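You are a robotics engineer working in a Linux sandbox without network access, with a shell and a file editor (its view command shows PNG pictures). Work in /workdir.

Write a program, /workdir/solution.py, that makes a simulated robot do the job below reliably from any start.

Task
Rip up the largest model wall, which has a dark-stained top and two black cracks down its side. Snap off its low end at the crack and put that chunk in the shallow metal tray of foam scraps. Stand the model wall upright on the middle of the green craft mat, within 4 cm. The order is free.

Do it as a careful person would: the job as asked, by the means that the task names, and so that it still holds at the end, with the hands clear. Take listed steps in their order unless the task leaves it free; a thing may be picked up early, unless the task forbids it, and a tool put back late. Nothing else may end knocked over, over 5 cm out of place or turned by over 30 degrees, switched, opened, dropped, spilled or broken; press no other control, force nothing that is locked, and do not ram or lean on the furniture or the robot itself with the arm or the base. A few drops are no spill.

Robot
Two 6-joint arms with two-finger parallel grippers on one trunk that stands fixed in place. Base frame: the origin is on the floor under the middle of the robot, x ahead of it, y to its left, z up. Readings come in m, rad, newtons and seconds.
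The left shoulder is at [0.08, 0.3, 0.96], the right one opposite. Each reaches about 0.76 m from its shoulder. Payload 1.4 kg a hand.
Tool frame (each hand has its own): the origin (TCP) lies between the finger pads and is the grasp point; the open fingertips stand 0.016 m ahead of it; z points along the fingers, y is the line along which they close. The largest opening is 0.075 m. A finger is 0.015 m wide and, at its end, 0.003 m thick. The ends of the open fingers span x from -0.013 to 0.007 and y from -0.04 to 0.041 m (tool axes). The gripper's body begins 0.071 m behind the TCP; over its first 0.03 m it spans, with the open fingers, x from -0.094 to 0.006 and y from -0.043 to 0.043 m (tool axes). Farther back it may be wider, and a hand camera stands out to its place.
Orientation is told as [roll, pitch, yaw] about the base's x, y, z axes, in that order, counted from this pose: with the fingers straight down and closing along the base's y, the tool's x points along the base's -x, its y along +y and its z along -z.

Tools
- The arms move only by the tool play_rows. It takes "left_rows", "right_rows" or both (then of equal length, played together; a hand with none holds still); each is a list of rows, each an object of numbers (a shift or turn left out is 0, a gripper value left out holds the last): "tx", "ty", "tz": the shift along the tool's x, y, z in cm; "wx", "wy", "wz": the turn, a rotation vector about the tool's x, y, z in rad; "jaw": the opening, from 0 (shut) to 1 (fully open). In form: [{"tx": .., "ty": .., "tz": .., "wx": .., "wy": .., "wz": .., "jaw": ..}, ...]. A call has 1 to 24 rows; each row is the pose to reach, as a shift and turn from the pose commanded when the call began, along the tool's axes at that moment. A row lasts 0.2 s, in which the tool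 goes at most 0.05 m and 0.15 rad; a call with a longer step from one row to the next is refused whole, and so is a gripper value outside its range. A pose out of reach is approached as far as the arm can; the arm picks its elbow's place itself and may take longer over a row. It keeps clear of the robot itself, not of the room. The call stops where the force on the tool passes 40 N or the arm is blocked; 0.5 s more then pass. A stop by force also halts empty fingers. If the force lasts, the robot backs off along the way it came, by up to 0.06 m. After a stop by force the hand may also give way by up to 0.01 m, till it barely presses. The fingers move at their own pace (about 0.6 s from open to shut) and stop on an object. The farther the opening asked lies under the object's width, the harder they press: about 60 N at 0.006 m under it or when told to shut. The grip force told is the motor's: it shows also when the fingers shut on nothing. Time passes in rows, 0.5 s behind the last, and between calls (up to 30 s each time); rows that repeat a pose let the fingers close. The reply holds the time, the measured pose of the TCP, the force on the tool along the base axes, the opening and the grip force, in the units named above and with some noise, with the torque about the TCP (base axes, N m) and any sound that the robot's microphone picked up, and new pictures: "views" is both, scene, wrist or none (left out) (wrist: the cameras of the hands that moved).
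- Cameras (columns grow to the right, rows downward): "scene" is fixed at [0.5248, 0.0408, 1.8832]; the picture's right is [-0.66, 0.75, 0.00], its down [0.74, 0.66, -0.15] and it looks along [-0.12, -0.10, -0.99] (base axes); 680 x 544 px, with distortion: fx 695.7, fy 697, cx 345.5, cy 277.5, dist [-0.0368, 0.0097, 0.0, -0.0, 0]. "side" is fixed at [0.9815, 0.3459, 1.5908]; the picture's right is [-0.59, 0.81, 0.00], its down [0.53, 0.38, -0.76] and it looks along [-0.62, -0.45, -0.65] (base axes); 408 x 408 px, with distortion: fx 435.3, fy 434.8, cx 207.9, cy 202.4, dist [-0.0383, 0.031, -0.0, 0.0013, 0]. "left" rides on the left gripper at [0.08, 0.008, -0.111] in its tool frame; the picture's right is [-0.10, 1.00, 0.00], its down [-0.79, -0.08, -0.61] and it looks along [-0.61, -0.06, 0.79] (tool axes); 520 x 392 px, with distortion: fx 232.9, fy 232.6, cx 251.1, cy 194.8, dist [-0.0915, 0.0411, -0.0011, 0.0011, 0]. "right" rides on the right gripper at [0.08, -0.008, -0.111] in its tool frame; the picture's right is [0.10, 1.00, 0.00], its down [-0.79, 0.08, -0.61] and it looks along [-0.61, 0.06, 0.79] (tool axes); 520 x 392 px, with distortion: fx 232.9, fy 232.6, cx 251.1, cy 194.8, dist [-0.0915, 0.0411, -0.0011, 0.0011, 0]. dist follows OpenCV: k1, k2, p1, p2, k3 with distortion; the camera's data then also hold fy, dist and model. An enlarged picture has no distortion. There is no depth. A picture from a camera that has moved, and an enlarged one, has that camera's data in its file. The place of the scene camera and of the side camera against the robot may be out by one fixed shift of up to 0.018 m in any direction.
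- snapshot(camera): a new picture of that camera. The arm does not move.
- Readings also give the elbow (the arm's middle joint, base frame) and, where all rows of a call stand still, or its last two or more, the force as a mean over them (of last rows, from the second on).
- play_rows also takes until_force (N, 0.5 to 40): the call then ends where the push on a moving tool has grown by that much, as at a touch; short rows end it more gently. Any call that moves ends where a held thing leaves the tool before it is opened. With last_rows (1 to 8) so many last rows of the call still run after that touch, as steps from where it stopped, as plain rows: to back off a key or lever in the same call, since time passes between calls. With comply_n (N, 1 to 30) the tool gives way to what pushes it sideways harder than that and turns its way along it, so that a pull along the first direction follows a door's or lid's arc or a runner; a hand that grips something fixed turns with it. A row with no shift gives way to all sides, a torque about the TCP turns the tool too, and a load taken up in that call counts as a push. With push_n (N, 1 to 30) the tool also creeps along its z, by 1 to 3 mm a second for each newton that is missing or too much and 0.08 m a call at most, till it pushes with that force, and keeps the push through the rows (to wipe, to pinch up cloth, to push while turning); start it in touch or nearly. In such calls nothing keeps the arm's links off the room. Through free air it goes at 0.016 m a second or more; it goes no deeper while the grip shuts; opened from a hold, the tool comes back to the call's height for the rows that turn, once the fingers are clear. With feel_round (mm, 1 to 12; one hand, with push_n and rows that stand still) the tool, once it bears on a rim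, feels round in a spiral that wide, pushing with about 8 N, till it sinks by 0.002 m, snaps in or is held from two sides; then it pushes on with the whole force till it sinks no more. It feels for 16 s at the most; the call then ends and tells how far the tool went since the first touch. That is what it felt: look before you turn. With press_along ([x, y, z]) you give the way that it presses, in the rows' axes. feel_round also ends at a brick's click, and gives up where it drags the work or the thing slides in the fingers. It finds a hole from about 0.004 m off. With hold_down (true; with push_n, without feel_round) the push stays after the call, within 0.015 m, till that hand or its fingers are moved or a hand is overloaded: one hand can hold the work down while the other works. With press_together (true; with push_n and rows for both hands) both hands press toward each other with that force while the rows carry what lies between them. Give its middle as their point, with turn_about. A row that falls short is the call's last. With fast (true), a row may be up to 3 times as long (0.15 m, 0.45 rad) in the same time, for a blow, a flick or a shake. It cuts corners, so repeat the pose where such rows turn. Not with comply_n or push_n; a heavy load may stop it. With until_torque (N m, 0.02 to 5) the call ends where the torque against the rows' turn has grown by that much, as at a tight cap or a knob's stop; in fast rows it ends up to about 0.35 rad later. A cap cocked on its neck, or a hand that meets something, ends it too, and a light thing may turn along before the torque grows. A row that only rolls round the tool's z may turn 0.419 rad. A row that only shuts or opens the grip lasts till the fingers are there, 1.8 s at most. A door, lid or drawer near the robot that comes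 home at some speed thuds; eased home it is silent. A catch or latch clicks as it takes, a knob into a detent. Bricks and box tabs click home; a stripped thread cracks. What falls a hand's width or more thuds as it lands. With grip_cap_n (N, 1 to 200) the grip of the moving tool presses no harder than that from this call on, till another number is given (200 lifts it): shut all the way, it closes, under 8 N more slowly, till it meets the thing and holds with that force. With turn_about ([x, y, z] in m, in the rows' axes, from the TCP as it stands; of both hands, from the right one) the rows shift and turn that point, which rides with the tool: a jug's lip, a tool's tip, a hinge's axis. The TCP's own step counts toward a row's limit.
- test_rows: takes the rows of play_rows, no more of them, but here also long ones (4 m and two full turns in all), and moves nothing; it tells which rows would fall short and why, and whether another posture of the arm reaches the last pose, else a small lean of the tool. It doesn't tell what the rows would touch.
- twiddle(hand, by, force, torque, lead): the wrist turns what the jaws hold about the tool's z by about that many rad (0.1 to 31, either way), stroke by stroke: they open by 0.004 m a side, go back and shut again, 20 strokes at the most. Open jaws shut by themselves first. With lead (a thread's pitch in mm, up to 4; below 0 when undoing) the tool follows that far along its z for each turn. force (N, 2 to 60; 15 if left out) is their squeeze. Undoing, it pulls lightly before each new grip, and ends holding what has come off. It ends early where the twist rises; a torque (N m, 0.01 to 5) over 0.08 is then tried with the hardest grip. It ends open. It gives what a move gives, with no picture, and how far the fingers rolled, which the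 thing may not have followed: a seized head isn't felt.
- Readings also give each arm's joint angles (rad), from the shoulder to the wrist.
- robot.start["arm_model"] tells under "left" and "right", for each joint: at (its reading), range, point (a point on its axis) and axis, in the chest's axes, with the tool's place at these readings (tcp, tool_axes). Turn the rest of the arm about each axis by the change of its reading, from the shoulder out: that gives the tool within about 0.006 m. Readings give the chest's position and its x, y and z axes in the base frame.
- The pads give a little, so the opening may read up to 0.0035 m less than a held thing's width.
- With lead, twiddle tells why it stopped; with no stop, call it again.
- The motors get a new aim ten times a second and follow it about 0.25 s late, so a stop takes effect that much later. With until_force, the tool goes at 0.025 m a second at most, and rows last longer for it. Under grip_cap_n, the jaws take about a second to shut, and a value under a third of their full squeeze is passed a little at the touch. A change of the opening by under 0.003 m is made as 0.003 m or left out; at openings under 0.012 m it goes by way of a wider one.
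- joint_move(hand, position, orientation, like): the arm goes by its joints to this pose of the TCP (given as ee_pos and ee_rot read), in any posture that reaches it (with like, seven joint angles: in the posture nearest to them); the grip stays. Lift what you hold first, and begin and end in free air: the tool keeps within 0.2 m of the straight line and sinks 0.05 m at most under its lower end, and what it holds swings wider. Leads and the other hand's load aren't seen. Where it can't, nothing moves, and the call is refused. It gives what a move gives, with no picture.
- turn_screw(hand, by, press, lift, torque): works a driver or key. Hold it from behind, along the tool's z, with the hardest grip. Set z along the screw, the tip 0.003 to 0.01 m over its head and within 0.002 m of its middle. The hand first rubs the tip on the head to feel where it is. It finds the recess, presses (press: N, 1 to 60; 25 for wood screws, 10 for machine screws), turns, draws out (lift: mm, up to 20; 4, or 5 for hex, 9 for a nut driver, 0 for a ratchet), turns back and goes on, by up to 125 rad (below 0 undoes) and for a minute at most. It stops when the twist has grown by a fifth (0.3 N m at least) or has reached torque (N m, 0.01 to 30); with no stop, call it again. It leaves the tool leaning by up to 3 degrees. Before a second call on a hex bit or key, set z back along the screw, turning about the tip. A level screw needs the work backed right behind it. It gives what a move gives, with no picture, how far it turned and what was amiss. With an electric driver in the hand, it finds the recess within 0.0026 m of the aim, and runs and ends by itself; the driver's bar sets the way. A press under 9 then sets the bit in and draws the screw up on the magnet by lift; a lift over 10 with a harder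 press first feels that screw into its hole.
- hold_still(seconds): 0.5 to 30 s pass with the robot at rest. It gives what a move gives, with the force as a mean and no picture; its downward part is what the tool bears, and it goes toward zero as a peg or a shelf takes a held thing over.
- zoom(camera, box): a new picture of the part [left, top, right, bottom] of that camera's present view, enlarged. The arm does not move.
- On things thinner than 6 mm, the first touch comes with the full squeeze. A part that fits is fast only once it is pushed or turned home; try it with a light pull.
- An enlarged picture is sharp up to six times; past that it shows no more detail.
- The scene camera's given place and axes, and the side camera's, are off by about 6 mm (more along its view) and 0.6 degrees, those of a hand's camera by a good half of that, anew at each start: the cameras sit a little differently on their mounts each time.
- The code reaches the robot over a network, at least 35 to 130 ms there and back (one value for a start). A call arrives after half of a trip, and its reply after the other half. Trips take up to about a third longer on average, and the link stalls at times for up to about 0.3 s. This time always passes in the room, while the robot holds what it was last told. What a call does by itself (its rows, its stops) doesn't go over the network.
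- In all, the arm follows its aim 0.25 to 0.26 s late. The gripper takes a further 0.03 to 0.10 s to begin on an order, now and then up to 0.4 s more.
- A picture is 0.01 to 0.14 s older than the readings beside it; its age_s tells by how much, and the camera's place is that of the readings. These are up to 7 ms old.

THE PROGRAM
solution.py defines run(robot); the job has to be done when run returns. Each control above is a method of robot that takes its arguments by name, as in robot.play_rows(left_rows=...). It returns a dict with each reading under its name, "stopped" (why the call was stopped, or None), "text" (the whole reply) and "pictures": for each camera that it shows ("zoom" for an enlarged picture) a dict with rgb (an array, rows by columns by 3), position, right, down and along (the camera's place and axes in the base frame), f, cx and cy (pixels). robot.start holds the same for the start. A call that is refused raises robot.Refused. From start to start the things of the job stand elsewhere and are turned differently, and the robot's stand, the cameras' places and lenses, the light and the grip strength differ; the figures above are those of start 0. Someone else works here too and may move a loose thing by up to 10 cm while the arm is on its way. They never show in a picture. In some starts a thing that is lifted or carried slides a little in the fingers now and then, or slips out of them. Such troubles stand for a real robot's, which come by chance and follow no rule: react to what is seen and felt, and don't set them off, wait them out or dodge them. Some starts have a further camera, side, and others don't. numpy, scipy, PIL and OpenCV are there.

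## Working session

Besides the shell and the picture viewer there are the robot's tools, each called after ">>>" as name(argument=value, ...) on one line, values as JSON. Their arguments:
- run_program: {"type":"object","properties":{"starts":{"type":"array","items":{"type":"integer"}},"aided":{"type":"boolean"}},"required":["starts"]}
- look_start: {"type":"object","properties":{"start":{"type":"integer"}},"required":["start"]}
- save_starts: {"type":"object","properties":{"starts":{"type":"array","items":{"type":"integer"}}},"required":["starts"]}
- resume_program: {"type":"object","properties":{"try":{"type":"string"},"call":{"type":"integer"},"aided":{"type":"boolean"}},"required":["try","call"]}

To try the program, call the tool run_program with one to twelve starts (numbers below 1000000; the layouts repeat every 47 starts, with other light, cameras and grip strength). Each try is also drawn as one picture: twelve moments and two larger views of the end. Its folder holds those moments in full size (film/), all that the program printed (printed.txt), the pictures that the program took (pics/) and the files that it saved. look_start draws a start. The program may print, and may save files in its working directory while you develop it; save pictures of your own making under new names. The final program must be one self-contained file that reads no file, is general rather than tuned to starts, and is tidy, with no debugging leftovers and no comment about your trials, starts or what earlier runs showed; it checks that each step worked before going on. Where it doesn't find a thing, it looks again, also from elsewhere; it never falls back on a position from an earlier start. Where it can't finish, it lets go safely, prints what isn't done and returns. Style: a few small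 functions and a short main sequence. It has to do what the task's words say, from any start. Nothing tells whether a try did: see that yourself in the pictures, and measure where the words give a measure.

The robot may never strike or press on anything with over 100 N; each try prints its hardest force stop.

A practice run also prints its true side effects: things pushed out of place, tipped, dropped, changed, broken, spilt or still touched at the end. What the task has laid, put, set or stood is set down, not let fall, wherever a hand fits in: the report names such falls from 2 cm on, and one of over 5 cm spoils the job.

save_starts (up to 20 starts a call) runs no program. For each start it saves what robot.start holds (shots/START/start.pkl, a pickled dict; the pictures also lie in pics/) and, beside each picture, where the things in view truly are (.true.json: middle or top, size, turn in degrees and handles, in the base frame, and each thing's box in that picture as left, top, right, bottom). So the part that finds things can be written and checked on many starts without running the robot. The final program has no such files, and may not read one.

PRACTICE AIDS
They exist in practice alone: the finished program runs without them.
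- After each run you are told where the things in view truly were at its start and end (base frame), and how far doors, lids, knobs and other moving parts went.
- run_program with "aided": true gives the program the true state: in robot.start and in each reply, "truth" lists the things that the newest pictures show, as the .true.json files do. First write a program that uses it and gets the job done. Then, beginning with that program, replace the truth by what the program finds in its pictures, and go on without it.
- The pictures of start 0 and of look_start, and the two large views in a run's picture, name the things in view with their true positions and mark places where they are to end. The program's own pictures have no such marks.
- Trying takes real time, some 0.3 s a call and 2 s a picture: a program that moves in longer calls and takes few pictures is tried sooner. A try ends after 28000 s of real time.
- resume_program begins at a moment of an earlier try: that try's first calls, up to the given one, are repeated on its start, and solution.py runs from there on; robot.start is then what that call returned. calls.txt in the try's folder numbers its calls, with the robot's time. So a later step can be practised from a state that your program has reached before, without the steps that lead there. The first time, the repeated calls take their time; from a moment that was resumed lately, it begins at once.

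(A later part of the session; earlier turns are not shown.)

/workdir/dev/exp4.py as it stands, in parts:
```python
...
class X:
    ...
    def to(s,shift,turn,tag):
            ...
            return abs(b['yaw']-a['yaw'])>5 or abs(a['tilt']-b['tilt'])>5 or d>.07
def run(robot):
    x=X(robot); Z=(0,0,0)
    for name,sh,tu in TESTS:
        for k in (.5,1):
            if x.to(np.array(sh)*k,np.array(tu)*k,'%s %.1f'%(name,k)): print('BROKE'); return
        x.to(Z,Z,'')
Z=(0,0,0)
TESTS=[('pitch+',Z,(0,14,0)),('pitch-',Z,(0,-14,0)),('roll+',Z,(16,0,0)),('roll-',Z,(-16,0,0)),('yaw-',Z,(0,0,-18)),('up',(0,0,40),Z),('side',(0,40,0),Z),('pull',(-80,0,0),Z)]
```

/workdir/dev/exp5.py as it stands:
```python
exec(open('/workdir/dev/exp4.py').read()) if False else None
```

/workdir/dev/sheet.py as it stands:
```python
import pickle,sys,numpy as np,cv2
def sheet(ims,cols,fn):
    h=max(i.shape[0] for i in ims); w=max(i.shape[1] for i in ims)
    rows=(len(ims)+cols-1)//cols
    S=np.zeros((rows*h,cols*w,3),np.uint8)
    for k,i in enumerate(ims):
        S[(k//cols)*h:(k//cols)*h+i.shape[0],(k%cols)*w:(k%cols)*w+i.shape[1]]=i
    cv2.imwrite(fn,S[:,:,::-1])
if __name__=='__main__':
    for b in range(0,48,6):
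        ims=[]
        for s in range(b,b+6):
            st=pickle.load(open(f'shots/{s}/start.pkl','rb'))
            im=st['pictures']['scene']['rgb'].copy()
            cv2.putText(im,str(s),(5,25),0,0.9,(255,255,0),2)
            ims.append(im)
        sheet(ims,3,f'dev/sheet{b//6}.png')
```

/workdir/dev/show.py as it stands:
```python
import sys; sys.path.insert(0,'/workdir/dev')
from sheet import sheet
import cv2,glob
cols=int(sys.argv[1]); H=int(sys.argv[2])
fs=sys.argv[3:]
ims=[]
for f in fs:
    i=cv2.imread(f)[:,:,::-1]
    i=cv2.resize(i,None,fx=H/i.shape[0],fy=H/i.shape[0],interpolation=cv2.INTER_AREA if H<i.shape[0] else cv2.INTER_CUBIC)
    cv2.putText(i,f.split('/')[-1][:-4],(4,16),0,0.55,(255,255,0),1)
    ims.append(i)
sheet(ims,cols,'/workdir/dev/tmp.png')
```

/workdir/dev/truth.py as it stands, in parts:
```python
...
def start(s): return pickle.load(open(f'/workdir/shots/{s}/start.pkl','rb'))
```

>>> resume_program(try="011_start7", call=77, aided=true)

```text
start 7: the program ran to its end; ended at 137 s after 49 calls; force stops 0; side effects: craft mat is still touched; wall is still touched; picture: runs/013_start7/film.png
truly, at the start (base frame, m): cracked wall end middle [0.607, -0.113, 0.88], turned -168.0 degrees; scrap tray middle [0.585, 0.242, 0.871], turned 6.0 degrees; model wall middle [0.544, -0.125, 0.895], turned -168.0 degrees; middle of the craft mat top [0.662, -0.154, 0.863], turned 90.0 degrees; dryer heat switch middle [0.581, -0.324, 0.902], slid to 0.01 (shut 0.0, open 0.02); red paint brush middle [0.459, -0.132, 0.867], turned 91.0 degrees; black paint bottle middle [0.5, 0.35, 0.909], turned 65.0 degrees; lid middle [0.5, 0.35, 0.953], turned 65.0 degrees; white paint bottle middle [0.508, 0.408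, 0.909], turned 77.0 degrees; lid middle [0.508, 0.408, 0.953], turned 77.0 degrees; foam offcut middle [0.549, 0.248, 0.869], turned -84.0 degrees; grey paint bottle middle [0.5, 0.466, 0.909], turned 89.0 degrees; hair dryer middle [0.637, -0.369, 0.9], turned 6.0 degrees; lid middle [0.5, 0.466, 0.953], turned 89.0 degrees; foam offcut middle [0.557, 0.219, 0.869], turned -84.0 degrees; umber paint bottle middle [0.508, 0.524, 0.909], turned 101.0 degrees
truly, at the end (base frame, m): cracked wall end middle [0.509, 0.015, 0.881], turned -87.0 degrees; scrap tray middle [0.585, 0.242, 0.871], turned 6.0 degrees; model wall middle [0.51, -0.049, 0.896], turned -88.0 degrees; middle of the craft mat top [0.662, -0.154, 0.863], turned 90.0 degrees; long palette middle [0.543, 0.084, 0.864], turned 90.0 degrees; red paint brush middle [0.459, -0.132, 0.867], turned 91.0 degrees; foam offcut middle [0.48, 0.132, 0.861], turned 140.0 degrees; square palette middle [0.598, 0.012, 0.864], turned 90.0 degrees; craft mat middle [0.662, -0.154, 0.861], turned 90.0 degrees; rinse tin middle [0.678, 0.065, 0.901], turned 90.0 degrees; foam offcut middle [0.557, 0.219, 0.869], turned -84.0 degrees; foam offcut middle [0.549, 0.248, 0.869], turned -84.0 degrees; foam offcut middle [0.626, 0.235, 0.869], turned -84.0 degrees; dryer heat switch middle [0.581, -0.324, 0.902], slid to 0.01 (shut 0.0, open 0.02); blue mop brush middle [0.786, -0.11, 0.868], turned 94.0 degrees; black paint bottle middle [0.5, 0.35, 0.909], turned 65.0 degrees
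truly, parts that move: dryer heat switch slides from 0 (shut) to 20 (open) mm: 10 at the start, 10 to 10 on the way, 10 at the end
cmd 0 depth 0.1 0.0364 55.8
cmd -2 depth -0.6 0.0364 55.7
cmd -4 depth -2.8 0.0364 55.5
cmd -6 depth -3.6 0.0364 56.3
cmd -8 depth -5.9 0.0364 55.6
cmd -10 depth -7.3 0.036 56.0
cmd -12 depth -9.3 0.0356 56.0
cmd -14 depth -12.6 0.0 42.8
cmd -14 depth -12.3 0.0 42.2
cmd -12.5 depth -11.4 0.0 41.7
cmd -11.0 depth -10.5 0.0 42.8
cmd -9.5 depth -10.5 0.0 38.6
cmd -8.0 depth -10.2 0.0 43.5
cmd -6.5 depth -7.3 0.0356 56.5
yaw 6 F [-3.  2.  1.] M [ 0.26  0.06 -0.91] op 0.0356 yaw 1.0 tilt 3 2 d 65.8 
yaw 12 F [-3.  5. -1.] M [ 0.43 -0.24 -1.65] op 0.036 yaw 1.0 tilt 4 4 d 65.9 
STOP stopped in row 2 (left hand): the held thing left the tool; the comman
BROKE
```

```bash
cd /workdir && python3 - <<'E'
s=open('/workdir/dev/exp4.py').read()
s=s[:s.index('def run(robot)')]
s+='''
Z=(0,0,0)
TESTS=[('pitch+',Z,(0,12,0)),('pitch-',Z,(0,-10,0)),('roll+',Z,(14,0,0)),('roll-',Z,(-14,0,0)),('yaw-',Z,(0,0,-12)),('pull',(-100,0,10),Z)]
def run(robot):
    x=X(robot); p0=np.array(robot.start['left_ee_pos'])
    def grip(j):
        r=robot.play_rows(left_rows=[{'jaw':j}]); return r
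    def depth(r): return -(r['left_ee_pos'][1]-p0[1])*1e3
    c=np.array([-6.5,0,0])
    grip(.7); x.to(c,Z,''); r=grip(0); print('cmd',c,'depth %.1f'%depth(r),r['left_gripper_width'],r['left_finger_force'])
    for name,sh,tu in TESTS:
        for k in (.5,1):
            if x.to(c+np.array(sh)*k,np.array(tu)*k,'%s %.1f'%(name,k)): print('BROKE'); return
        x.to(c,Z,'')
'''
open('/workdir/solution.py','w').write(s)
E
grep cal runs/011_start7/printed.txt
```

```text
   cal right 0.84 [-5.5   0.5  -3.75]
   cal right 0.85 [-5.25  0.25 -3.5 ]
   cal left 0.89 [-4.25  5.   -0.75]
   cal left 0.89 [-4.    4.75 -0.5 ]
```

>>> resume_program(try="011_start7", call=77, aided=true)

```text
start 7: the program ran to its end; ended at 118 s after 33 calls; force stops 0; side effects: wall is still touched; wall/end is still touched; picture: runs/014_start7/film.png
truly, at the start (base frame, m): cracked wall end middle [0.607, -0.113, 0.88], turned -168.0 degrees; scrap tray middle [0.585, 0.242, 0.871], turned 6.0 degrees; model wall middle [0.544, -0.125, 0.895], turned -168.0 degrees; middle of the craft mat top [0.662, -0.154, 0.863], turned 90.0 degrees; dryer heat switch middle [0.581, -0.324, 0.902], slid to 0.01 (shut 0.0, open 0.02); red paint brush middle [0.459, -0.132, 0.867], turned 91.0 degrees; black paint bottle middle [0.5, 0.35, 0.909], turned 65.0 degrees; lid middle [0.5, 0.35, 0.953], turned 65.0 degrees; white paint bottle middle [0.508, 0.408, 0.909], turned 77.0 degrees; lid middle [0.508, 0.408, 0.953], turned 77.0 degrees; foam offcut middle [0.549, 0.248, 0.869], turned -84.0 degrees; grey paint bottle middle [0.5, 0.466, 0.909], turned 89.0 degrees; hair dryer middle [0.637, -0.369, 0.9], turned 6.0 degrees; lid middle [0.5, 0.466, 0.953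], turned 89.0 degrees; foam offcut middle [0.557, 0.219, 0.869], turned -84.0 degrees; umber paint bottle middle [0.508, 0.524, 0.909], turned 101.0 degrees
truly, at the end (base frame, m): cracked wall end middle [0.496, 0.023, 0.886], turned -86.0 degrees; scrap tray middle [0.586, 0.246, 0.871], turned 5.0 degrees; model wall middle [0.499, -0.042, 0.898], turned -87.0 degrees; middle of the craft mat top [0.662, -0.154, 0.863], turned 90.0 degrees; long palette middle [0.543, 0.084, 0.864], turned 90.0 degrees; red paint brush middle [0.459, -0.132, 0.867], turned 91.0 degrees; foam offcut middle [0.48, 0.132, 0.861], turned 140.0 degrees; square palette middle [0.598, 0.012, 0.864], turned 90.0 degrees; rinse tin middle [0.678, 0.065, 0.901], turned 90.0 degrees; craft mat middle [0.662, -0.154, 0.861], turned 90.0 degrees; foam offcut middle [0.558, 0.224, 0.869], turned -85.0 degrees; foam offcut middle [0.55, 0.253, 0.869], turned -85.0 degrees; foam offcut middle [0.627, 0.239, 0.869], turned -85.0 degrees; dryer heat switch middle [0.581, -0.324, 0.902], slid to 0.01 (shut 0.0, open 0.02); blue mop brush middle [0.786, -0.11, 0.868], turned 94.0 degrees; black paint bottle middle [0.5, 0.35, 0.909], turned 65.0 degrees
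truly, parts that move: dryer heat switch slides from 0 (shut) to 20 (open) mm: 10 at the start, 10 to 10 on the way, 10 at the end
cmd [-6.5  0.   0. ] depth -5.5 0.0364 55.4
pitch+ 0.5 F [-3. -4. -1.] M [ 0.21 -0.4   0.07] op 0.0364 yaw -1.0 tilt 1 1 d 66.6 
pitch+ 1.0 F [-2. -2. -0.] M [ 0.31 -0.4  -0.09] op 0.0364 yaw 0.0 tilt 2 2 d 65.4 
pitch- 0.5 F [1. 5. 0.] M [0.26 0.56 0.24] op 0.0364 yaw 0.0 tilt 1 1 d 66.7 
pitch- 1.0 F [1. 4. 3.] M [0.12 1.41 0.04] op 0.0364 yaw 0.0 tilt 1 1 d 65.5 
roll+ 0.5 F [1. 5. 0.] M [-0.58 -0.13 -0.01] op 0.036 yaw 0.0 tilt 3 3 d 65.6 
roll+ 1.0 F [ 1.  7. -0.] M [-1.31  0.3   0.07] op 0.0364 yaw 0.0 tilt 6 7 d 65.8 
roll- 0.5 F [-2. -7. -0.] M [ 1.15 -0.09  0.12] op 0.036 yaw 0.0 tilt 3 4 d 66.1 
roll- 1.0 F [-1.  2.  1.] M [1.62 0.04 0.14] op 0.0364 yaw 0.0 tilt 4 6 d 66.2 
yaw- 0.5 F [ 0. -2. -2.] M [-0.1   0.01  0.83] op 0.0364 yaw -1.0 tilt 1 1 d 65.5 
yaw- 1.0 F [ 1. -4. -2.] M [-0.04  0.05  1.14] op 0.0364 yaw -1.0 tilt 2 2 d 65.5 
pull 0.5 F [6. 5. 0.] M [0.25 0.34 0.23] op 0.0364 yaw -1.0 tilt 3 2 d 66.4 
pull 1.0 F [12. -0.  1.] M [0.35 0.4  1.03] op 0.0364 yaw -1.0 tilt 5 5 d 65.7
```

```bash
cd /workdir && ls runs/013_start7/pics; python3 dev/show.py 2 600 runs/013_start7/pics/*zoom.png runs/013_start7/pics/*scene.png
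```

```text
093_zoom.json
093_zoom.png
094_scene.json
094_scene.png
144_left.json
144_left.png
147_left.json
147_left.png
```

View /workdir/dev/tmp.png

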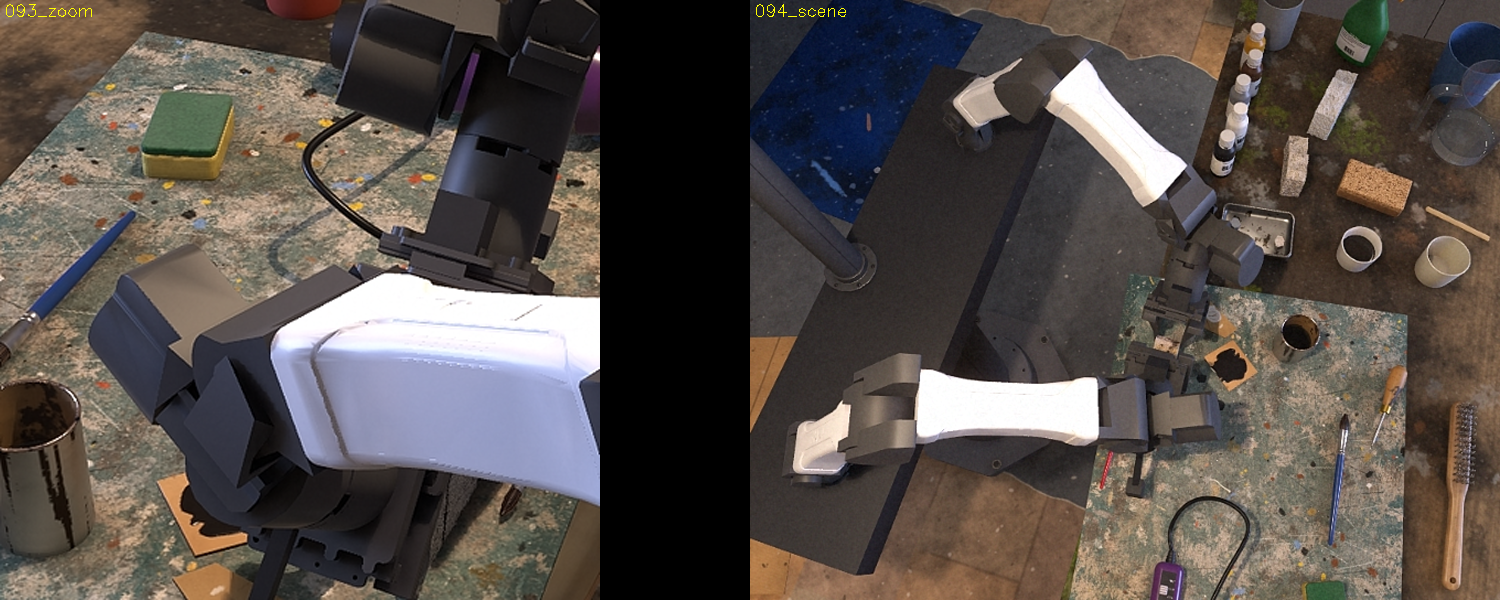

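```bash
cd /workdir && python3 - <<'E'
s=open('/workdir/dev/exp4.py').read()
s=s[:s.index('def run(robot)')]
s+='''
Z=(0,0,0)
def run(robot):
    x=X(robot); p0=np.array(robot.start['left_ee_pos'])
    def grip(j):
        r=robot.play_rows(left_rows=[{'jaw':j}]); return r
    def depth(r): return -(r['left_ee_pos'][1]-p0[1])*1e3
    c=np.array([-4,0,0])
    grip(.7); x.to(c,Z,''); r=grip(0); print('cmd',c,'depth %.1f'%depth(r),r['left_gripper_width'],r['left_finger_force'])
    up=[dict(tx=-.707*k,tz=-.707*k) for k in (1,2,3)]
    robot.play_rows(left_rows=up,right_rows=up)
    for k in range(14):
        rows=[dict(tx=.707*k,tz=-.707*k) for k in (.5,1,1.5)]
        r=robot.play_rows(left_rows=rows,right_rows=rows)
        print(k,r['left_force'],r['right_force'],r['left_moment'],r['left_gripper_width'],'%.4f'%np.linalg.norm(np.array(r['left_ee_pos'])-r['right_ee_pos']),r['stopped'] or '',[l[:60] for l in r['text'].splitlines() if not l.startswith(('left','right','chest','time'))] or '')
        if r['stopped'] or np.linalg.norm(np.array(r['left_ee_pos'])-r['right_ee_pos'])>.16: break
'''
open('/workdir/solution.py','w').write(s)
E
```

```text
(no output)
```

>>> resume_program(try="011_start7", call=77)

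```text
start 7: the program ran to its end; ended at 102 s after 10 calls; force stops 0; side effects: wall is still touched; picture: runs/015_start7/film.png
truly, at the start (base frame, m): cracked wall end middle [0.607, -0.113, 0.88], turned -168.0 degrees; scrap tray middle [0.585, 0.242, 0.871], turned 6.0 degrees; model wall middle [0.544, -0.125, 0.895], turned -168.0 degrees; middle of the craft mat top [0.662, -0.154, 0.863], turned 90.0 degrees; dryer heat switch middle [0.581, -0.324, 0.902], slid to 0.01 (shut 0.0, open 0.02); red paint brush middle [0.459, -0.132, 0.867], turned 91.0 degrees; black paint bottle middle [0.5, 0.35, 0.909], turned 65.0 degrees; lid middle [0.5, 0.35, 0.953], turned 65.0 degrees; white paint bottle middle [0.508, 0.408, 0.909], turned 77.0 degrees; lid middle [0.508, 0.408, 0.953], turned 77.0 degrees; foam offcut middle [0.549, 0.248, 0.869], turned -84.0 degrees; grey paint bottle middle [0.5, 0.466, 0.909], turned 89.0 degrees; hair dryer middle [0.637, -0.369, 0.9], turned 6.0 degrees; lid middle [0.5, 0.466, 0.953], turned 89.0 degrees; foam offcut middle [0.557, 0.219, 0.869], turned -84.0 degrees; umber paint bottle middle [0.508, 0.524, 0.909], turned 101.0 degrees
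truly, at the end (base frame, m): cracked wall end middle [0.499, -0.066, 0.899], turned -90.0 degrees; scrap tray middle [0.585, 0.242, 0.871], turned 6.0 degrees; model wall middle [0.499, -0.13, 0.917], turned -90.0 degrees; middle of the craft mat top [0.662, -0.154, 0.863], turned 90.0 degrees; foam offcut middle [0.48, 0.132, 0.861], turned 140.0 degrees; long palette middle [0.543, 0.084, 0.864], turned 90.0 degrees; red paint brush middle [0.459, -0.132, 0.867], turned 91.0 degrees; foam offcut middle [0.557, 0.219, 0.869], turned -84.0 degrees; foam offcut middle [0.549, 0.248, 0.869], turned -84.0 degrees; square palette middle [0.598, 0.012, 0.864], turned 90.0 degrees; foam offcut middle [0.626, 0.235, 0.869], turned -84.0 degrees; craft mat middle [0.662, -0.154, 0.861], turned 90.0 degrees; rinse tin middle [0.678, 0.065, 0.901], turned 90.0 degrees; dryer heat switch middle [0.581, -0.324, 0.902], slid to 0.01 (shut 0.0, open 0.02); black paint bottle middle [0.5, 0.35, 0.909], turned 65.0 degrees; lid middle [0.5, 0.35, 0.953], turned 65.0 degrees
truly, parts that move: dryer heat switch slides from 0 (shut) to 20 (open) mm: 10 at the start, 10 to 10 on the way, 10 at the end
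cmd [-4  0  0] depth -2.7 0.0364 55.4
0 [6.3, -7.6, -0.6] [12.0, 8.0, 0.4] [0.44, -0.3, 0.41] 0.0364 0.0969  
1 [8.8, -11.6, 1.1] [5.5, 10.1, -1.0] [0.66, -0.14, 0.73] 0.0364 0.1000  
2 [5.4, -12.9, 0.3] [5.8, 15.1, -1.4] [0.63, -0.13, 1.17] 0.0364 0.1038  
3 [1.1, -14.2, 1.1] [4.1, 14.8, -1.8] [0.29, -0.1, 1.03] 0.0367 0.1081  
4 [2.4, -19.2, 0.4] [1.7, 19.3, -2.4] [0.34, -0.09, 1.47] 0.0367 0.1115  
5 [0.1, 0.5, -0.1] [0.4, 0.0, 0.4] [-0.02, 0.0, 0.01] 0.0 0.2693 stopped in row 3 (left hand): the held thing left the tool; the commanded pose is now the measured one ['stopped in row 3 (left hand): the held thing left the tool; ']
```

```bash
cd /workdir && awk '{printf "%s:%s:%s ", $1,$2,substr($4,1,4)}' runs/011_start11/calls.txt | cut -c350-900; python3 - <<'E'
s=open('/workdir/dev/exp4.py').read()
s=s[:s.index('def run(robot)')]
s+='''
Z=(0,0,0)
def run(robot):
    x=X(robot); p0=np.array(robot.start['left_ee_pos'])
    def grip(j):
        r=robot.play_rows(left_rows=[{'jaw':j}]); return r
    def depth(r): return -(r['left_ee_pos'][1]-p0[1])*1e3
    def tries(c):
        grip(.7); x.to((c,0,0),Z,''); r=grip(0); print('cmd',c,'depth %.1f'%depth(r),r['left_gripper_width'],r['left_finger_force']); return r['left_gripper_width']>.03
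    c=-18
    while not tries(c) and c<10: c+=2
    c+=2; tries(c)
    for a in (0,4,8,12,16,20):
        if x.to((c,0,0),(0,0,a),'yaw %d'%a): print('BROKE'); break
'''
open('/workdir/solution.py','w').write(s)
E
```

```text
:51.1:play 30:51.1:snap 31:53.6:play 32:54.4:play 33:54.4:snap 34:56.4:play 35:57.2:play 36:57.9:play 37:58.0:snap 38:59.0:play 39:60.0:play 40:60.8:play 41:61.6:play 42:62.4:play 43:63.1:play 44:63.9:play 45:64.7:play 46:64.8:snap 47:65.8:play 48:66.6:play 49:66.7:snap 50:68.2:play 51:69.2:play 52:69.3:snap 53:70.4:play 54:70.5:snap 55:71.5:play 56:71.6:snap 57:72.8:play 58:73.8:play 59:78.6:play 60:80.3:play 61:84.5:play 62:84.6:snap 63:88.2:play 64:88.2:snap 65:89.8:play 66:90.8:play 67:91.6:play 68:93.3:play 69:94.8:play 70:96.7:play 71:98.8
```

>>> resume_program(try="011_start11", call=49, aided=true)

```text
start 11: the program ran to its end; ended at 77 s after 14 calls; force stops 0; side effects: craft mat is still touched; wall is still touched; wall/end is still touched; picture: runs/016_start11/film.png
truly, at the start (base frame, m): cracked wall end middle [0.597, -0.09, 0.88], turned -60.0 degrees; scrap tray middle [0.546, 0.197, 0.871], turned -178.0 degrees; model wall middle [0.629, -0.146, 0.895], turned -60.0 degrees; middle of the craft mat top [0.612, -0.204, 0.863], turned 90.0 degrees; red paint brush middle [0.409, -0.182, 0.867], turned 91.0 degrees; black paint bottle middle [0.45, 0.3, 0.909], turned 65.0 degrees; lid middle [0.45, 0.3, 0.953], turned 65.0 degrees; white paint bottle middle [0.458, 0.358, 0.909], turned 77.0 degrees; lid middle [0.458, 0.358, 0.953], turned 77.0 degrees; grey paint bottle middle [0.45, 0.416, 0.909], turned 89.0 degrees; dryer speed switch middle [0.537, -0.426, 0.91], slid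 to 0.0 (shut 0.0, open 0.02); lid middle [0.45, 0.416, 0.953], turned 89.0 degrees; foam offcut middle [0.506, 0.207, 0.869], turned 92.0 degrees; umber paint bottle middle [0.458, 0.474, 0.909], turned 101.0 degrees; craft mat middle [0.612, -0.204, 0.861], turned 90.0 degrees; lid middle [0.458, 0.474, 0.953], turned 101.0 degrees
truly, at the end (base frame, m): cracked wall end middle [0.471, -0.036, 0.884], turned -82.0 degrees; scrap tray middle [0.546, 0.197, 0.871], turned -178.0 degrees; model wall middle [0.471, -0.102, 0.897], turned -89.0 degrees; middle of the craft mat top [0.612, -0.204, 0.863], turned 90.0 degrees; long palette middle [0.493, 0.034, 0.864], turned 90.0 degrees; square palette middle [0.548, -0.038, 0.864], turned 90.0 degrees; red paint brush middle [0.409, -0.182, 0.867], turned 91.0 degrees; foam offcut middle [0.43, 0.082, 0.861], turned 140.0 degrees; rinse tin middle [0.628, 0.015, 0.901], turned 90.0 degrees; craft mat middle [0.612, -0.204, 0.861], turned 90.0 degrees; foam offcut middle [0.506, 0.207, 0.869], turned 92.0 degrees; foam offcut middle [0.582, 0.188, 0.869], turned 92.0 degrees; foam offcut middle [0.576, 0.218, 0.869], turned 92.0 degrees; dryer heat switch middle [0.531, -0.374, 0.902], slid to 0.01 (shut 0.0, open 0.02); blue mop brush middle [0.736, -0.16, 0.868], turned 94.0 degrees; dryer speed switch middle [0.537, -0.426, 0.91], slid to 0.0 (shut 0.0, open 0.02)
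truly, parts that move: dryer speed switch slides from 0 (shut) to 20 (open) mm: 0 at the start, 0 to 0 on the way, 0 at the end; dryer heat switch slides from 0 (shut) to 20 (open) mm: 10 at the start, 10 to 10 on the way, 10 at the end
cmd -18 depth -11.7 0.0357 55.3
cmd -16 depth -10.9 0.0357 55.3
yaw 0 F [0. 2. 0.] M [-0.07  0.04 -0.05] op 0.0357 yaw -2.0 tilt 6 5 d 65.3 
yaw 4 F [ 1.  3. -0.] M [-0.06 -0.03 -0.12] op 0.0357 yaw 2.0 tilt 6 5 d 66.3 
yaw 8 F [-1.  2.  0.] M [-0.08  0.07 -0.31] op 0.0357 yaw 4.0 tilt 6 5 d 67.3 
yaw 12 F [-0.  1.  0.] M [ 0.07  0.1  -0.43] op 0.0357 yaw 7.0 tilt 7 5 d 67.3 
BROKE
```

```bash
cd /workdir && grep -n -E "grip_cap|^PINCH|^HOLD" runs/008_start1/solution.py; python3 - <<'E'
s=open('/workdir/dev/exp4.py').read()
s=s[:s.index('def run(robot)')]
s+='''
Z=(0,0,0)
def run(robot):
    x=X(robot); p0=np.array(robot.start['left_ee_pos'])
    def grip(j):
        r=robot.play_rows(left_rows=[{'jaw':j}]); return r
    def depth(r): return -(r['left_ee_pos'][1]-p0[1])*1e3
    def tries(c):
        grip(.7); x.to((c,0,0),Z,'before'); r=grip(0); print('cmd',c,'depth %.1f'%depth(r),r['left_gripper_width'],r['left_finger_force']); return r['left_gripper_width']>.03
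    c=-12
    tries(c)
    for d in (0,15,30,45,60):
        if x.to((c-d,0,d/10),Z,'pull %d'%d): print('BROKE'); break
'''
open('/workdir/solution.py','w').write(s)
E
```

```text
374:HOLD = tool_pose([0.025, 0, 0.038], 0, deg(45))
375:PINCH = tool_pose([-0.0745, 0, 0.020], np.pi, deg(45))
```

>>> resume_program(try="011_start11", call=49, aided=true)

```text
start 11: the program ran to its end; ended at 74 s after 12 calls; force stops 0; side effects: wall is still touched; wall/end is still touched; picture: runs/017_start11/film.png
truly, at the start (base frame, m): cracked wall end middle [0.597, -0.09, 0.88], turned -60.0 degrees; scrap tray middle [0.546, 0.197, 0.871], turned -178.0 degrees; model wall middle [0.629, -0.146, 0.895], turned -60.0 degrees; middle of the craft mat top [0.612, -0.204, 0.863], turned 90.0 degrees; red paint brush middle [0.409, -0.182, 0.867], turned 91.0 degrees; black paint bottle middle [0.45, 0.3, 0.909], turned 65.0 degrees; lid middle [0.45, 0.3, 0.953], turned 65.0 degrees; white paint bottle middle [0.458, 0.358, 0.909], turned 77.0 degrees; lid middle [0.458, 0.358, 0.953], turned 77.0 degrees; grey paint bottle middle [0.45, 0.416, 0.909], turned 89.0 degrees; dryer speed switch middle [0.537, -0.426, 0.91], slid to 0.0 (shut 0.0, open 0.02); lid middle [0.45, 0.416, 0.953], turned 89.0 degrees; foam offcut middle [0.506, 0.207, 0.869], turned 92.0 degrees; umber paint bottle middle [0.458, 0.474, 0.909], turned 101.0 degrees; craft mat middle [0.612, -0.204, 0.861], turned 90.0 degrees; lid middle [0.458, 0.474, 0.953], turned 101.0 degrees
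truly, at the end (base frame, m): cracked wall end middle [0.465, -0.015, 0.893], turned -94.0 degrees; scrap tray middle [0.546, 0.197, 0.871], turned -178.0 degrees; model wall middle [0.466, -0.084, 0.903], turned -87.0 degrees; middle of the craft mat top [0.612, -0.204, 0.863], turned 90.0 degrees; long palette middle [0.493, 0.034, 0.864], turned 90.0 degrees; square palette middle [0.548, -0.038, 0.864], turned 90.0 degrees; foam offcut middle [0.43, 0.082, 0.861], turned 140.0 degrees; red paint brush middle [0.409, -0.182, 0.867], turned 91.0 degrees; rinse tin middle [0.628, 0.015, 0.901], turned 90.0 degrees; craft mat middle [0.612, -0.204, 0.861], turned 90.0 degrees; foam offcut middle [0.506, 0.207, 0.869], turned 92.0 degrees; foam offcut middle [0.582, 0.188, 0.869], turned 92.0 degrees; foam offcut middle [0.576, 0.218, 0.869], turned 92.0 degrees; blue mop brush middle [0.736, -0.16, 0.868], turned 94.0 degrees; dryer heat switch middle [0.531, -0.374, 0.902], slid to 0.01 (shut 0.0, open 0.02); black paint bottle middle [0.45, 0.3, 0.909], turned 65.0 degrees
truly, parts that move: dryer speed switch slides from 0 (shut) to 20 (open) mm: 0 at the start, 0 to 0 on the way, 0 at the end; dryer heat switch slides from 0 (shut) to 20 (open) mm: 10 at the start, 10 to 10 on the way, 10 at the end
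before F [ 1.  1. -1.] M [0.04 0.03 0.08] op 0.0531 yaw 3.0 tilt 6 6 d 66.5 
cmd -12 depth -6.3 0.036 55.3
pull 0 F [-0.  2. -0.] M [0.01 0.02 0.04] op 0.036 yaw -1.0 tilt 6 6 d 66.5 
pull 15 F [3. 4. 0.] M [-0.09  0.07  0.13] op 0.036 yaw -3.0 tilt 6 6 d 66.3 
pull 30 F [4. 3. 0.] M [-0.1   0.11  0.23] op 0.036 yaw -5.0 tilt 7 6 d 68.1 
pull 45 F [ 6.  1. -0.] M [-0.1   0.06  0.33] op 0.036 yaw -7.0 tilt 7 7 d 69.7 
BROKE
```

```bash
cd /workdir && ls runs/016_start11/pics/*.png runs/013_start7/film | tr '\n' ' '; python3 - <<'E'
import cv2,numpy as np,glob
fs=['runs/013_start7/pics/144_left.png','runs/013_start7/pics/147_left.png']+sorted(glob.glob('runs/016_start11/pics/*left.png'))[::3]
ims=[]
for p in fs:
    i=cv2.imread(p)[110:260,200:310]
    i=cv2.resize(i,None,fx=3.4,fy=3.4,interpolation=cv2.INTER_CUBIC)[::-1,::-1].copy()
    i=(255*(i/255.)**0.6).astype(np.uint8)
    cv2.putText(i,p[5:].replace('/pics/',' '),(4,16),0,0.55,(0,255,255),1); ims.append(i)
cv2.imwrite('dev/tmp.png',np.hstack(ims))
E
```

```text
runs/016_start11/pics/060_left.png runs/016_start11/pics/069_left.png runs/016_start11/pics/071_left.png runs/016_start11/pics/073_left.png runs/016_start11/pics/076_left.png  runs/013_start7/film: 00_89s.png 01_90s.png 02_97s.png 03_97s.png 04_103s.png 05_109s.png 06_115s.png 07_122s.png 08_129s.png 09_129s.png 10_136s.png 11_137s.png 
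```

View /workdir/dev/tmp.png

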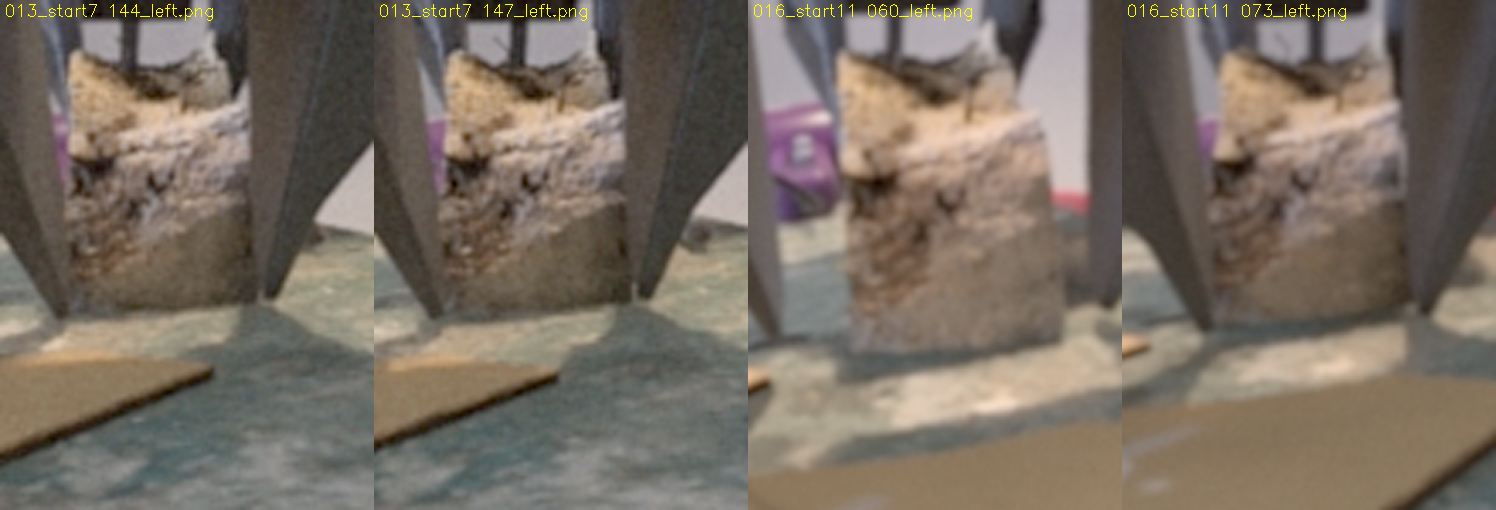

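```bash
cd /workdir && cat > dev/exp6.py <<'E'
import numpy as np, cv2
from scipy.spatial.transform import Rotation
deg=np.radians
def rot(v): return cv2.Rodrigues(np.array(v,float))[0]
def frame(R,p):
    T=np.eye(4); T[:3,:3],T[:3,3]=R,p; return T
DOWN=np.diag([-1.,1,-1]); inv=np.linalg.inv
def hand(x,z,t): return frame(rot([0,-deg(t),0])@DOWN,[x/1e3,0,z/1e3])
def pose(r,s): return frame(Rotation.from_euler('xyz',r[s+'_ee_rot']).as_matrix()@DOWN,r[s+'_ee_pos'])
class X:
    def __init__(s,robot,P):
        s.robot=robot; s.r=robot.start; s.aim=pose(s.r,'left'); s.WR=inv(pose(s.r,'right'))@s.aim@inv(P)
    def wall(s): return pose(s.r,'right')@s.WR
    def rel(s): return inv(s.wall())@pose(s.r,'left')
    def go(s,G):
        D=inv(s.aim)@G; w=Rotation.from_matrix(D[:3,:3]).as_rotvec(); t=D[:3,3]
        n=int(max(np.linalg.norm(w)/.1,np.linalg.norm(t)/.015))+1
        s.r=s.robot.play_rows(left_rows=[dict(zip(("tx","ty","tz","wx","wy","wz"),(np.r_[100*t,w]*k/n).tolist())) for k in range(1,n+1)]); s.aim=G
        if s.r['stopped'] or 'out of reach' in s.r['text']: s.aim=pose(s.r,'left'); print('!',end='')
    def settle(s,P):
        for k in range(6):
            G=s.wall()@P; C=pose(s.r,'left')
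            if k and np.linalg.norm(G[:3,3]-C[:3,3])<.0015: break
            s.go(frame(G[:3,:3]@C[:3,:3].T@s.aim[:3,:3],s.aim[:3,3]+G[:3,3]-C[:3,3]))
    def grip(s,j): s.r=s.robot.play_rows(left_rows=[{'jaw':j}]); return s.r['left_gripper_width']
def run(robot):
    x=X(robot,hand(X0,Z0,45)); x.grip(.7)
    x.settle(hand(-100,30,45))
    up=[dict(tx=-.707*k,tz=-.707*k) for k in (1,2,3,4,4.5)]
    x.r=robot.play_rows(right_rows=up)
    for t,z in SCAN:
        print('tilt',t,'z',z,end=': '); hard=0
        for d in range(-96,-64,3):
            x.settle(hand(d,z,t)); p=x.rel()[:3,3]*1e3
            if x.grip(0)<.03: print('%.0f.'%p[0],end=' ')
            else:
                o=x.r['left_gripper_width']; A=x.aim; m0=x.r['right_moment'][2]-x.r['left_moment'][2]; C=pose(x.r,'left')
                x.go(frame(rot([0,0,deg(5)])@A[:3,:3],A[:3,3])); m=(x.r['right_moment'][2]-x.r['left_moment'][2]-m0)/2
                a=np.degrees(Rotation.from_matrix((x.rel()@inv(hand(d,z,t)))[:3,:3]).as_rotvec()[2])
                x.go(A); print('%.0f/%.0f[%.1f %.2f]'%(p[0],p[2],o*1e3,m),end=' ')
                hard+=m>.45
            x.grip(.7)
            if hard>1: break
        print()
E
cp dev/exp6.py solution.py; echo "X0,Z0=-80,21
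SCAN=[(45,21),(45,29),(45,13),(58,21),(58,13)]" >> solution.py
```

```text
(no output)
```

>>> resume_program(try="011_start7", call=77)

```text
start 7: the program ran to its end; ended at 220 s after 141 calls; force stops 0; side effects: wall is still touched; picture: runs/018_start7/film.png
truly, at the start (base frame, m): cracked wall end middle [0.607, -0.113, 0.88], turned -168.0 degrees; scrap tray middle [0.585, 0.242, 0.871], turned 6.0 degrees; model wall middle [0.544, -0.125, 0.895], turned -168.0 degrees; middle of the craft mat top [0.662, -0.154, 0.863], turned 90.0 degrees; dryer heat switch middle [0.581, -0.324, 0.902], slid to 0.01 (shut 0.0, open 0.02); red paint brush middle [0.459, -0.132, 0.867], turned 91.0 degrees; black paint bottle middle [0.5, 0.35, 0.909], turned 65.0 degrees; lid middle [0.5, 0.35, 0.953], turned 65.0 degrees; white paint bottle middle [0.508, 0.408, 0.909], turned 77.0 degrees; lid middle [0.508, 0.408, 0.953], turned 77.0 degrees; foam offcut middle [0.549, 0.248, 0.869], turned -84.0 degrees; grey paint bottle middle [0.5, 0.466, 0.909], turned 89.0 degrees; hair dryer middle [0.637, -0.369, 0.9], turned 6.0 degrees; lid middle [0.5, 0.466, 0.953], turned 89.0 degrees; foam offcut middle [0.557, 0.219, 0.869], turned -84.0 degrees; umber paint bottle middle [0.508, 0.524, 0.909], turned 101.0 degrees
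truly, at the end (base frame, m): cracked wall end middle [0.484, 0.019, 0.909], turned -87.0 degrees; scrap tray middle [0.585, 0.242, 0.871], turned 6.0 degrees; model wall middle [0.488, -0.045, 0.924], turned -87.0 degrees; middle of the craft mat top [0.662, -0.154, 0.863], turned 90.0 degrees; long palette middle [0.543, 0.084, 0.864], turned 90.0 degrees; red paint brush middle [0.459, -0.132, 0.867], turned 91.0 degrees; foam offcut middle [0.48, 0.132, 0.861], turned 140.0 degrees; square palette middle [0.598, 0.012, 0.864], turned 90.0 degrees; rinse tin middle [0.678, 0.065, 0.901], turned 90.0 degrees; foam offcut middle [0.557, 0.219, 0.869], turned -84.0 degrees; craft mat middle [0.662, -0.154, 0.861], turned 90.0 degrees; foam offcut middle [0.549, 0.248, 0.869], turned -84.0 degrees; foam offcut middle [0.626, 0.235, 0.869], turned -84.0 degrees; dryer heat switch middle [0.581, -0.324, 0.902], slid to 0.01 (shut 0.0, open 0.02); blue mop brush middle [0.786, -0.11, 0.868], turned 94.0 degrees; black paint bottle middle [0.5, 0.35, 0.909], turned 65.0 degrees
truly, parts that move: dryer heat switch slides from 0 (shut) to 20 (open) mm: 10 at the start, 10 to 10 on the way, 10 at the end
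tilt 45 z 21: -96. -92. -89. -87/20[36.4 0.70] -84/21[36.4 0.68] 
tilt 45 z 29: -96. -93. -91. -87. -84/29[36.0 0.67] -81/28[36.4 0.65] 
tilt 45 z 13: -96. -93. -90/12[36.0 0.75] -87/13[36.4 0.72] 
tilt 58 z 21: -96. -94. -90. -87/21[36.4 0.69] -85/21[36.4 0.75] 
tilt 58 z 13: -96. -93. -90/12[36.0 1.15] -87/9[36.4 0.91]
```

```bash
cd /workdir && python3 - <<'E'
s=open('/workdir/dev/exp6.py').read()
s=s[:s.index('def run(robot)')]
s+='''
def twist(x,v,about=None):
    A=x.aim; W=x.wall(); R=rot(W[:3,:3]@deg(np.array(v,float))); c=(W@[-.06,0,.018,1])[:3]
    return frame(R,c-R@c)@A
def mom(x):
    W=x.wall()[:3,:3].T; r=x.r
    return (W@np.array(r['left_moment'])).round(2),(W@(np.array(r['left_force'])-r['right_force'])/2).round(0),r['left_gripper_width'],r['right_gripper_width']
def probe(x,tag):
    x.grip(.7); x.settle(hand(-80,18,45)); o=x.grip(0)
    A=x.aim; m0=x.r['right_moment'][2]-x.r['left_moment'][2]
    x.go(twist(x,(0,0,5))); m=(x.r['right_moment'][2]-x.r['left_moment'][2]-m0)/2; x.go(A)
    print('probe',tag,o,'%.2f'%m); return m<.35
def run(robot):
    x=X(robot,hand(-80,21,45)); x.grip(.7)
    x.settle(hand(-100,30,45))
    x.r=robot.play_rows(right_rows=[dict(tx=-.707*k,tz=-.707*k) for k in (1,2,3,4,4.5)])
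    if probe(x,'first'): return
    for sg in (1,-1):
        x.grip(.8); x.settle(frame(np.eye(3),[0,sg*.008,0])@hand(-80,18,45)); x.grip(0)
        if probe(x,'slam'): return
    for sg in (1,-1):
        x.grip(1); c=np.array([-.06,0,0]); R=rot([0,0,deg(sg*22)])
        x.settle(frame(R,c-R@c)@hand(-70,18,45)); x.grip(0); print(' skew',*mom(x))
        if probe(x,'skew'): return
    for sg in (1,-1):
        A=x.aim
        for k in range(5):
            x.go(twist(x,(sg*7,0,0))); print(' roll',*mom(x))
        x.go(A)
        if probe(x,'roll'): return
'''
open('/workdir/solution.py','w').write(s); open('/workdir/dev/exp7.py','w').write(s)
E
```

```text
(no output)
```

>>> resume_program(try="011_start7", call=77)

```text
start 7: the program ran to its end; ended at 186 s after 92 calls; force stops 0; side effects: wall is still touched; picture: runs/019_start7/film.png
truly, at the start (base frame, m): cracked wall end middle [0.607, -0.113, 0.88], turned -168.0 degrees; scrap tray middle [0.585, 0.242, 0.871], turned 6.0 degrees; model wall middle [0.544, -0.125, 0.895], turned -168.0 degrees; middle of the craft mat top [0.662, -0.154, 0.863], turned 90.0 degrees; dryer heat switch middle [0.581, -0.324, 0.902], slid to 0.01 (shut 0.0, open 0.02); red paint brush middle [0.459, -0.132, 0.867], turned 91.0 degrees; black paint bottle middle [0.5, 0.35, 0.909], turned 65.0 degrees; lid middle [0.5, 0.35, 0.953], turned 65.0 degrees; white paint bottle middle [0.508, 0.408, 0.909], turned 77.0 degrees; lid middle [0.508, 0.408, 0.953], turned 77.0 degrees; foam offcut middle [0.549, 0.248, 0.869], turned -84.0 degrees; grey paint bottle middle [0.5, 0.466, 0.909], turned 89.0 degrees; hair dryer middle [0.637, -0.369, 0.9], turned 6.0 degrees; lid middle [0.5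, 0.466, 0.953], turned 89.0 degrees; foam offcut middle [0.557, 0.219, 0.869], turned -84.0 degrees; umber paint bottle middle [0.508, 0.524, 0.909], turned 101.0 degrees
truly, at the end (base frame, m): cracked wall end middle [0.484, 0.034, 0.88], turned -72.0 degrees; scrap tray middle [0.585, 0.242, 0.871], turned 6.0 degrees; model wall middle [0.487, -0.043, 0.926], turned -89.0 degrees; middle of the craft mat top [0.662, -0.154, 0.863], turned 90.0 degrees; long palette middle [0.543, 0.084, 0.864], turned 90.0 degrees; red paint brush middle [0.459, -0.132, 0.867], turned 91.0 degrees; foam offcut middle [0.48, 0.132, 0.861], turned 140.0 degrees; square palette middle [0.598, 0.012, 0.864], turned 90.0 degrees; rinse tin middle [0.678, 0.065, 0.901], turned 90.0 degrees; foam offcut middle [0.557, 0.219, 0.869], turned -84.0 degrees; craft mat middle [0.662, -0.154, 0.861], turned 90.0 degrees; foam offcut middle [0.549, 0.248, 0.869], turned -84.0 degrees; foam offcut middle [0.626, 0.235, 0.869], turned -84.0 degrees; dryer heat switch middle [0.581, -0.324, 0.902], slid to 0.01 (shut 0.0, open 0.02); blue mop brush middle [0.786, -0.11, 0.868], turned 94.0 degrees; black paint bottle middle [0.5, 0.35, 0.909], turned 65.0 degrees
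truly, parts that move: dryer heat switch slides from 0 (shut) to 20 (open) mm: 10 at the start, 10 to 10 on the way, 10 at the end
probe first 0.0364 0.72
probe slam 0.0367 0.68
probe slam 0.0367 0.52
 skew [ 0.25  0.1  -0.37] [-0.  0.  1.] 0.0421 0.0364
probe skew 0.0367 0.48
!!!!!! skew [0.1  0.04 0.19] [-1. -1.  0.] 0.0414 0.0364
probe skew 0.0367 0.67
 roll [-0.66 -0.    0.02] [1. 5. 1.] 0.0364 0.0364
 roll [-1.33  0.07  0.16] [1. 6. 1.] 0.0364 0.0364
 roll [-1.92  0.16  0.32] [2. 6. 2.] 0.0364 0.0364
 roll [-2.45  0.13  0.36] [2. 8. 2.] 0.0371 0.0367
 roll [-2.6   0.07  0.46] [1. 6. 3.] 0.0389 0.0371
probe roll 0.0367 0.53
 roll [1.06 0.08 0.16] [ 1. -8. -1.] 0.0364 0.036
 roll [ 1.67  0.36 -0.07] [2. 1. 2.] 0.0367 0.0364
! roll [ 1.99  0.2  -0.39] [ 1. -0.  2.] 0.0367 0.0364
! roll [ 1.88  0.24 -0.23] [ 1. -6. -0.] 0.0367 0.0364
! roll [ 1.77  0.21 -0.23] [ 2. -0.  1.] 0.0367 0.0364
probe roll 0.036 0.42
```

```bash
cd /workdir && awk '{printf "%s:%s ", $1,$2}' runs/019_start7/calls.txt | cut -c600-2000; ls runs/019_start7/film
```

```text
78:91.1 79:92.1 80:92.8 81:93.6 82:94.3 83:95.1 84:95.8 85:97.4 86:98.2 87:99.1 88:99.9 89:101.3 90:102.1 91:103.1 92:104.1 93:104.8 94:105.6 95:106.5 96:107.3 97:108.1 98:108.9 99:110.0 100:111.0 101:111.8 102:112.5 103:113.3 104:114.7 105:115.5 106:116.3 107:117.2 108:118.0 109:118.7 110:120.2 111:121.1 112:122.0 113:122.8 114:123.6 115:125.1 116:125.8 117:126.8 118:127.7 119:129.1 120:129.9 121:135.5 122:136.4 123:137.9 124:138.7 125:139.4 126:140.9 127:141.6 128:142.4 129:143.3 130:144.7 131:145.4 132:146.2 133:147.1 134:147.9 135:148.7 136:154.2 137:155.2 138:156.5 139:157.5 140:158.9 141:159.7 142:160.4 143:161.4 144:162.4 145:163.3 146:164.3 147:165.3 148:167.2 149:168.2 150:169.1 151:169.8 152:170.6 153:172.0 154:172.8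 155:173.5 156:174.5 157:175.7 158:176.6 159:177.4 160:178.1 161:179.1 162:180.0 163:181.0 164:181.8 165:182.5 166:183.3 167:184.7 168:185.6 169:186.3 
00_89s.png
01_94s.png
02_100s.png
03_112s.png
04_118s.png
05_125s.png
06_135s.png
07_143s.png
08_154s.png
09_172s.png
10_182s.png
11_186s.png
```

View /workdir/runs/019_start7/film.png

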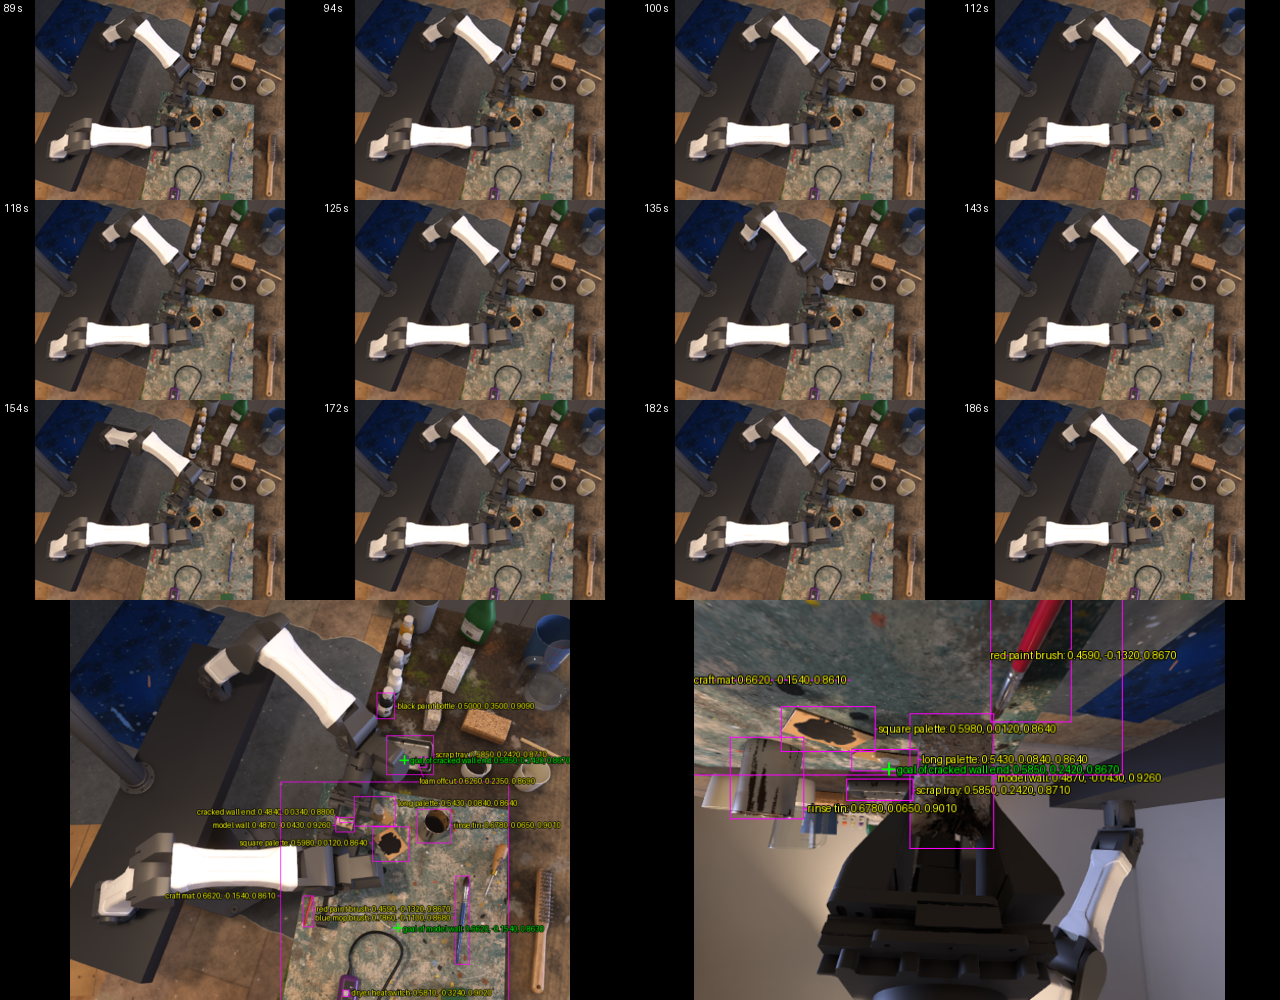

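```bash
cd /workdir && python3 - <<'E'
s=open('/workdir/dev/exp7.py').read()
s=s.replace("def probe(x,tag):\n","""def tr(x):
    t={t['name']:t for t in x.robot.snapshot(camera='left')['truth']}; a,b=t['model wall'],t.get('cracked wall end')
    return (b['yaw']-a['yaw'],a['tilt'],b['tilt'],round(1e3*np.linalg.norm(np.array(a['centre'])-b['centre']),1)) if b else None
def probe(x,tag):
    print('   closed',tr(x))
""").replace("print('probe',tag,o,'%.2f'%m); return m<.35","t=tr(x); print('probe',tag,o,'%.2f'%m,t); return t is None or t[3]>70")
open('/workdir/solution.py','w').write(s)
E
```

```text
(no output)
```

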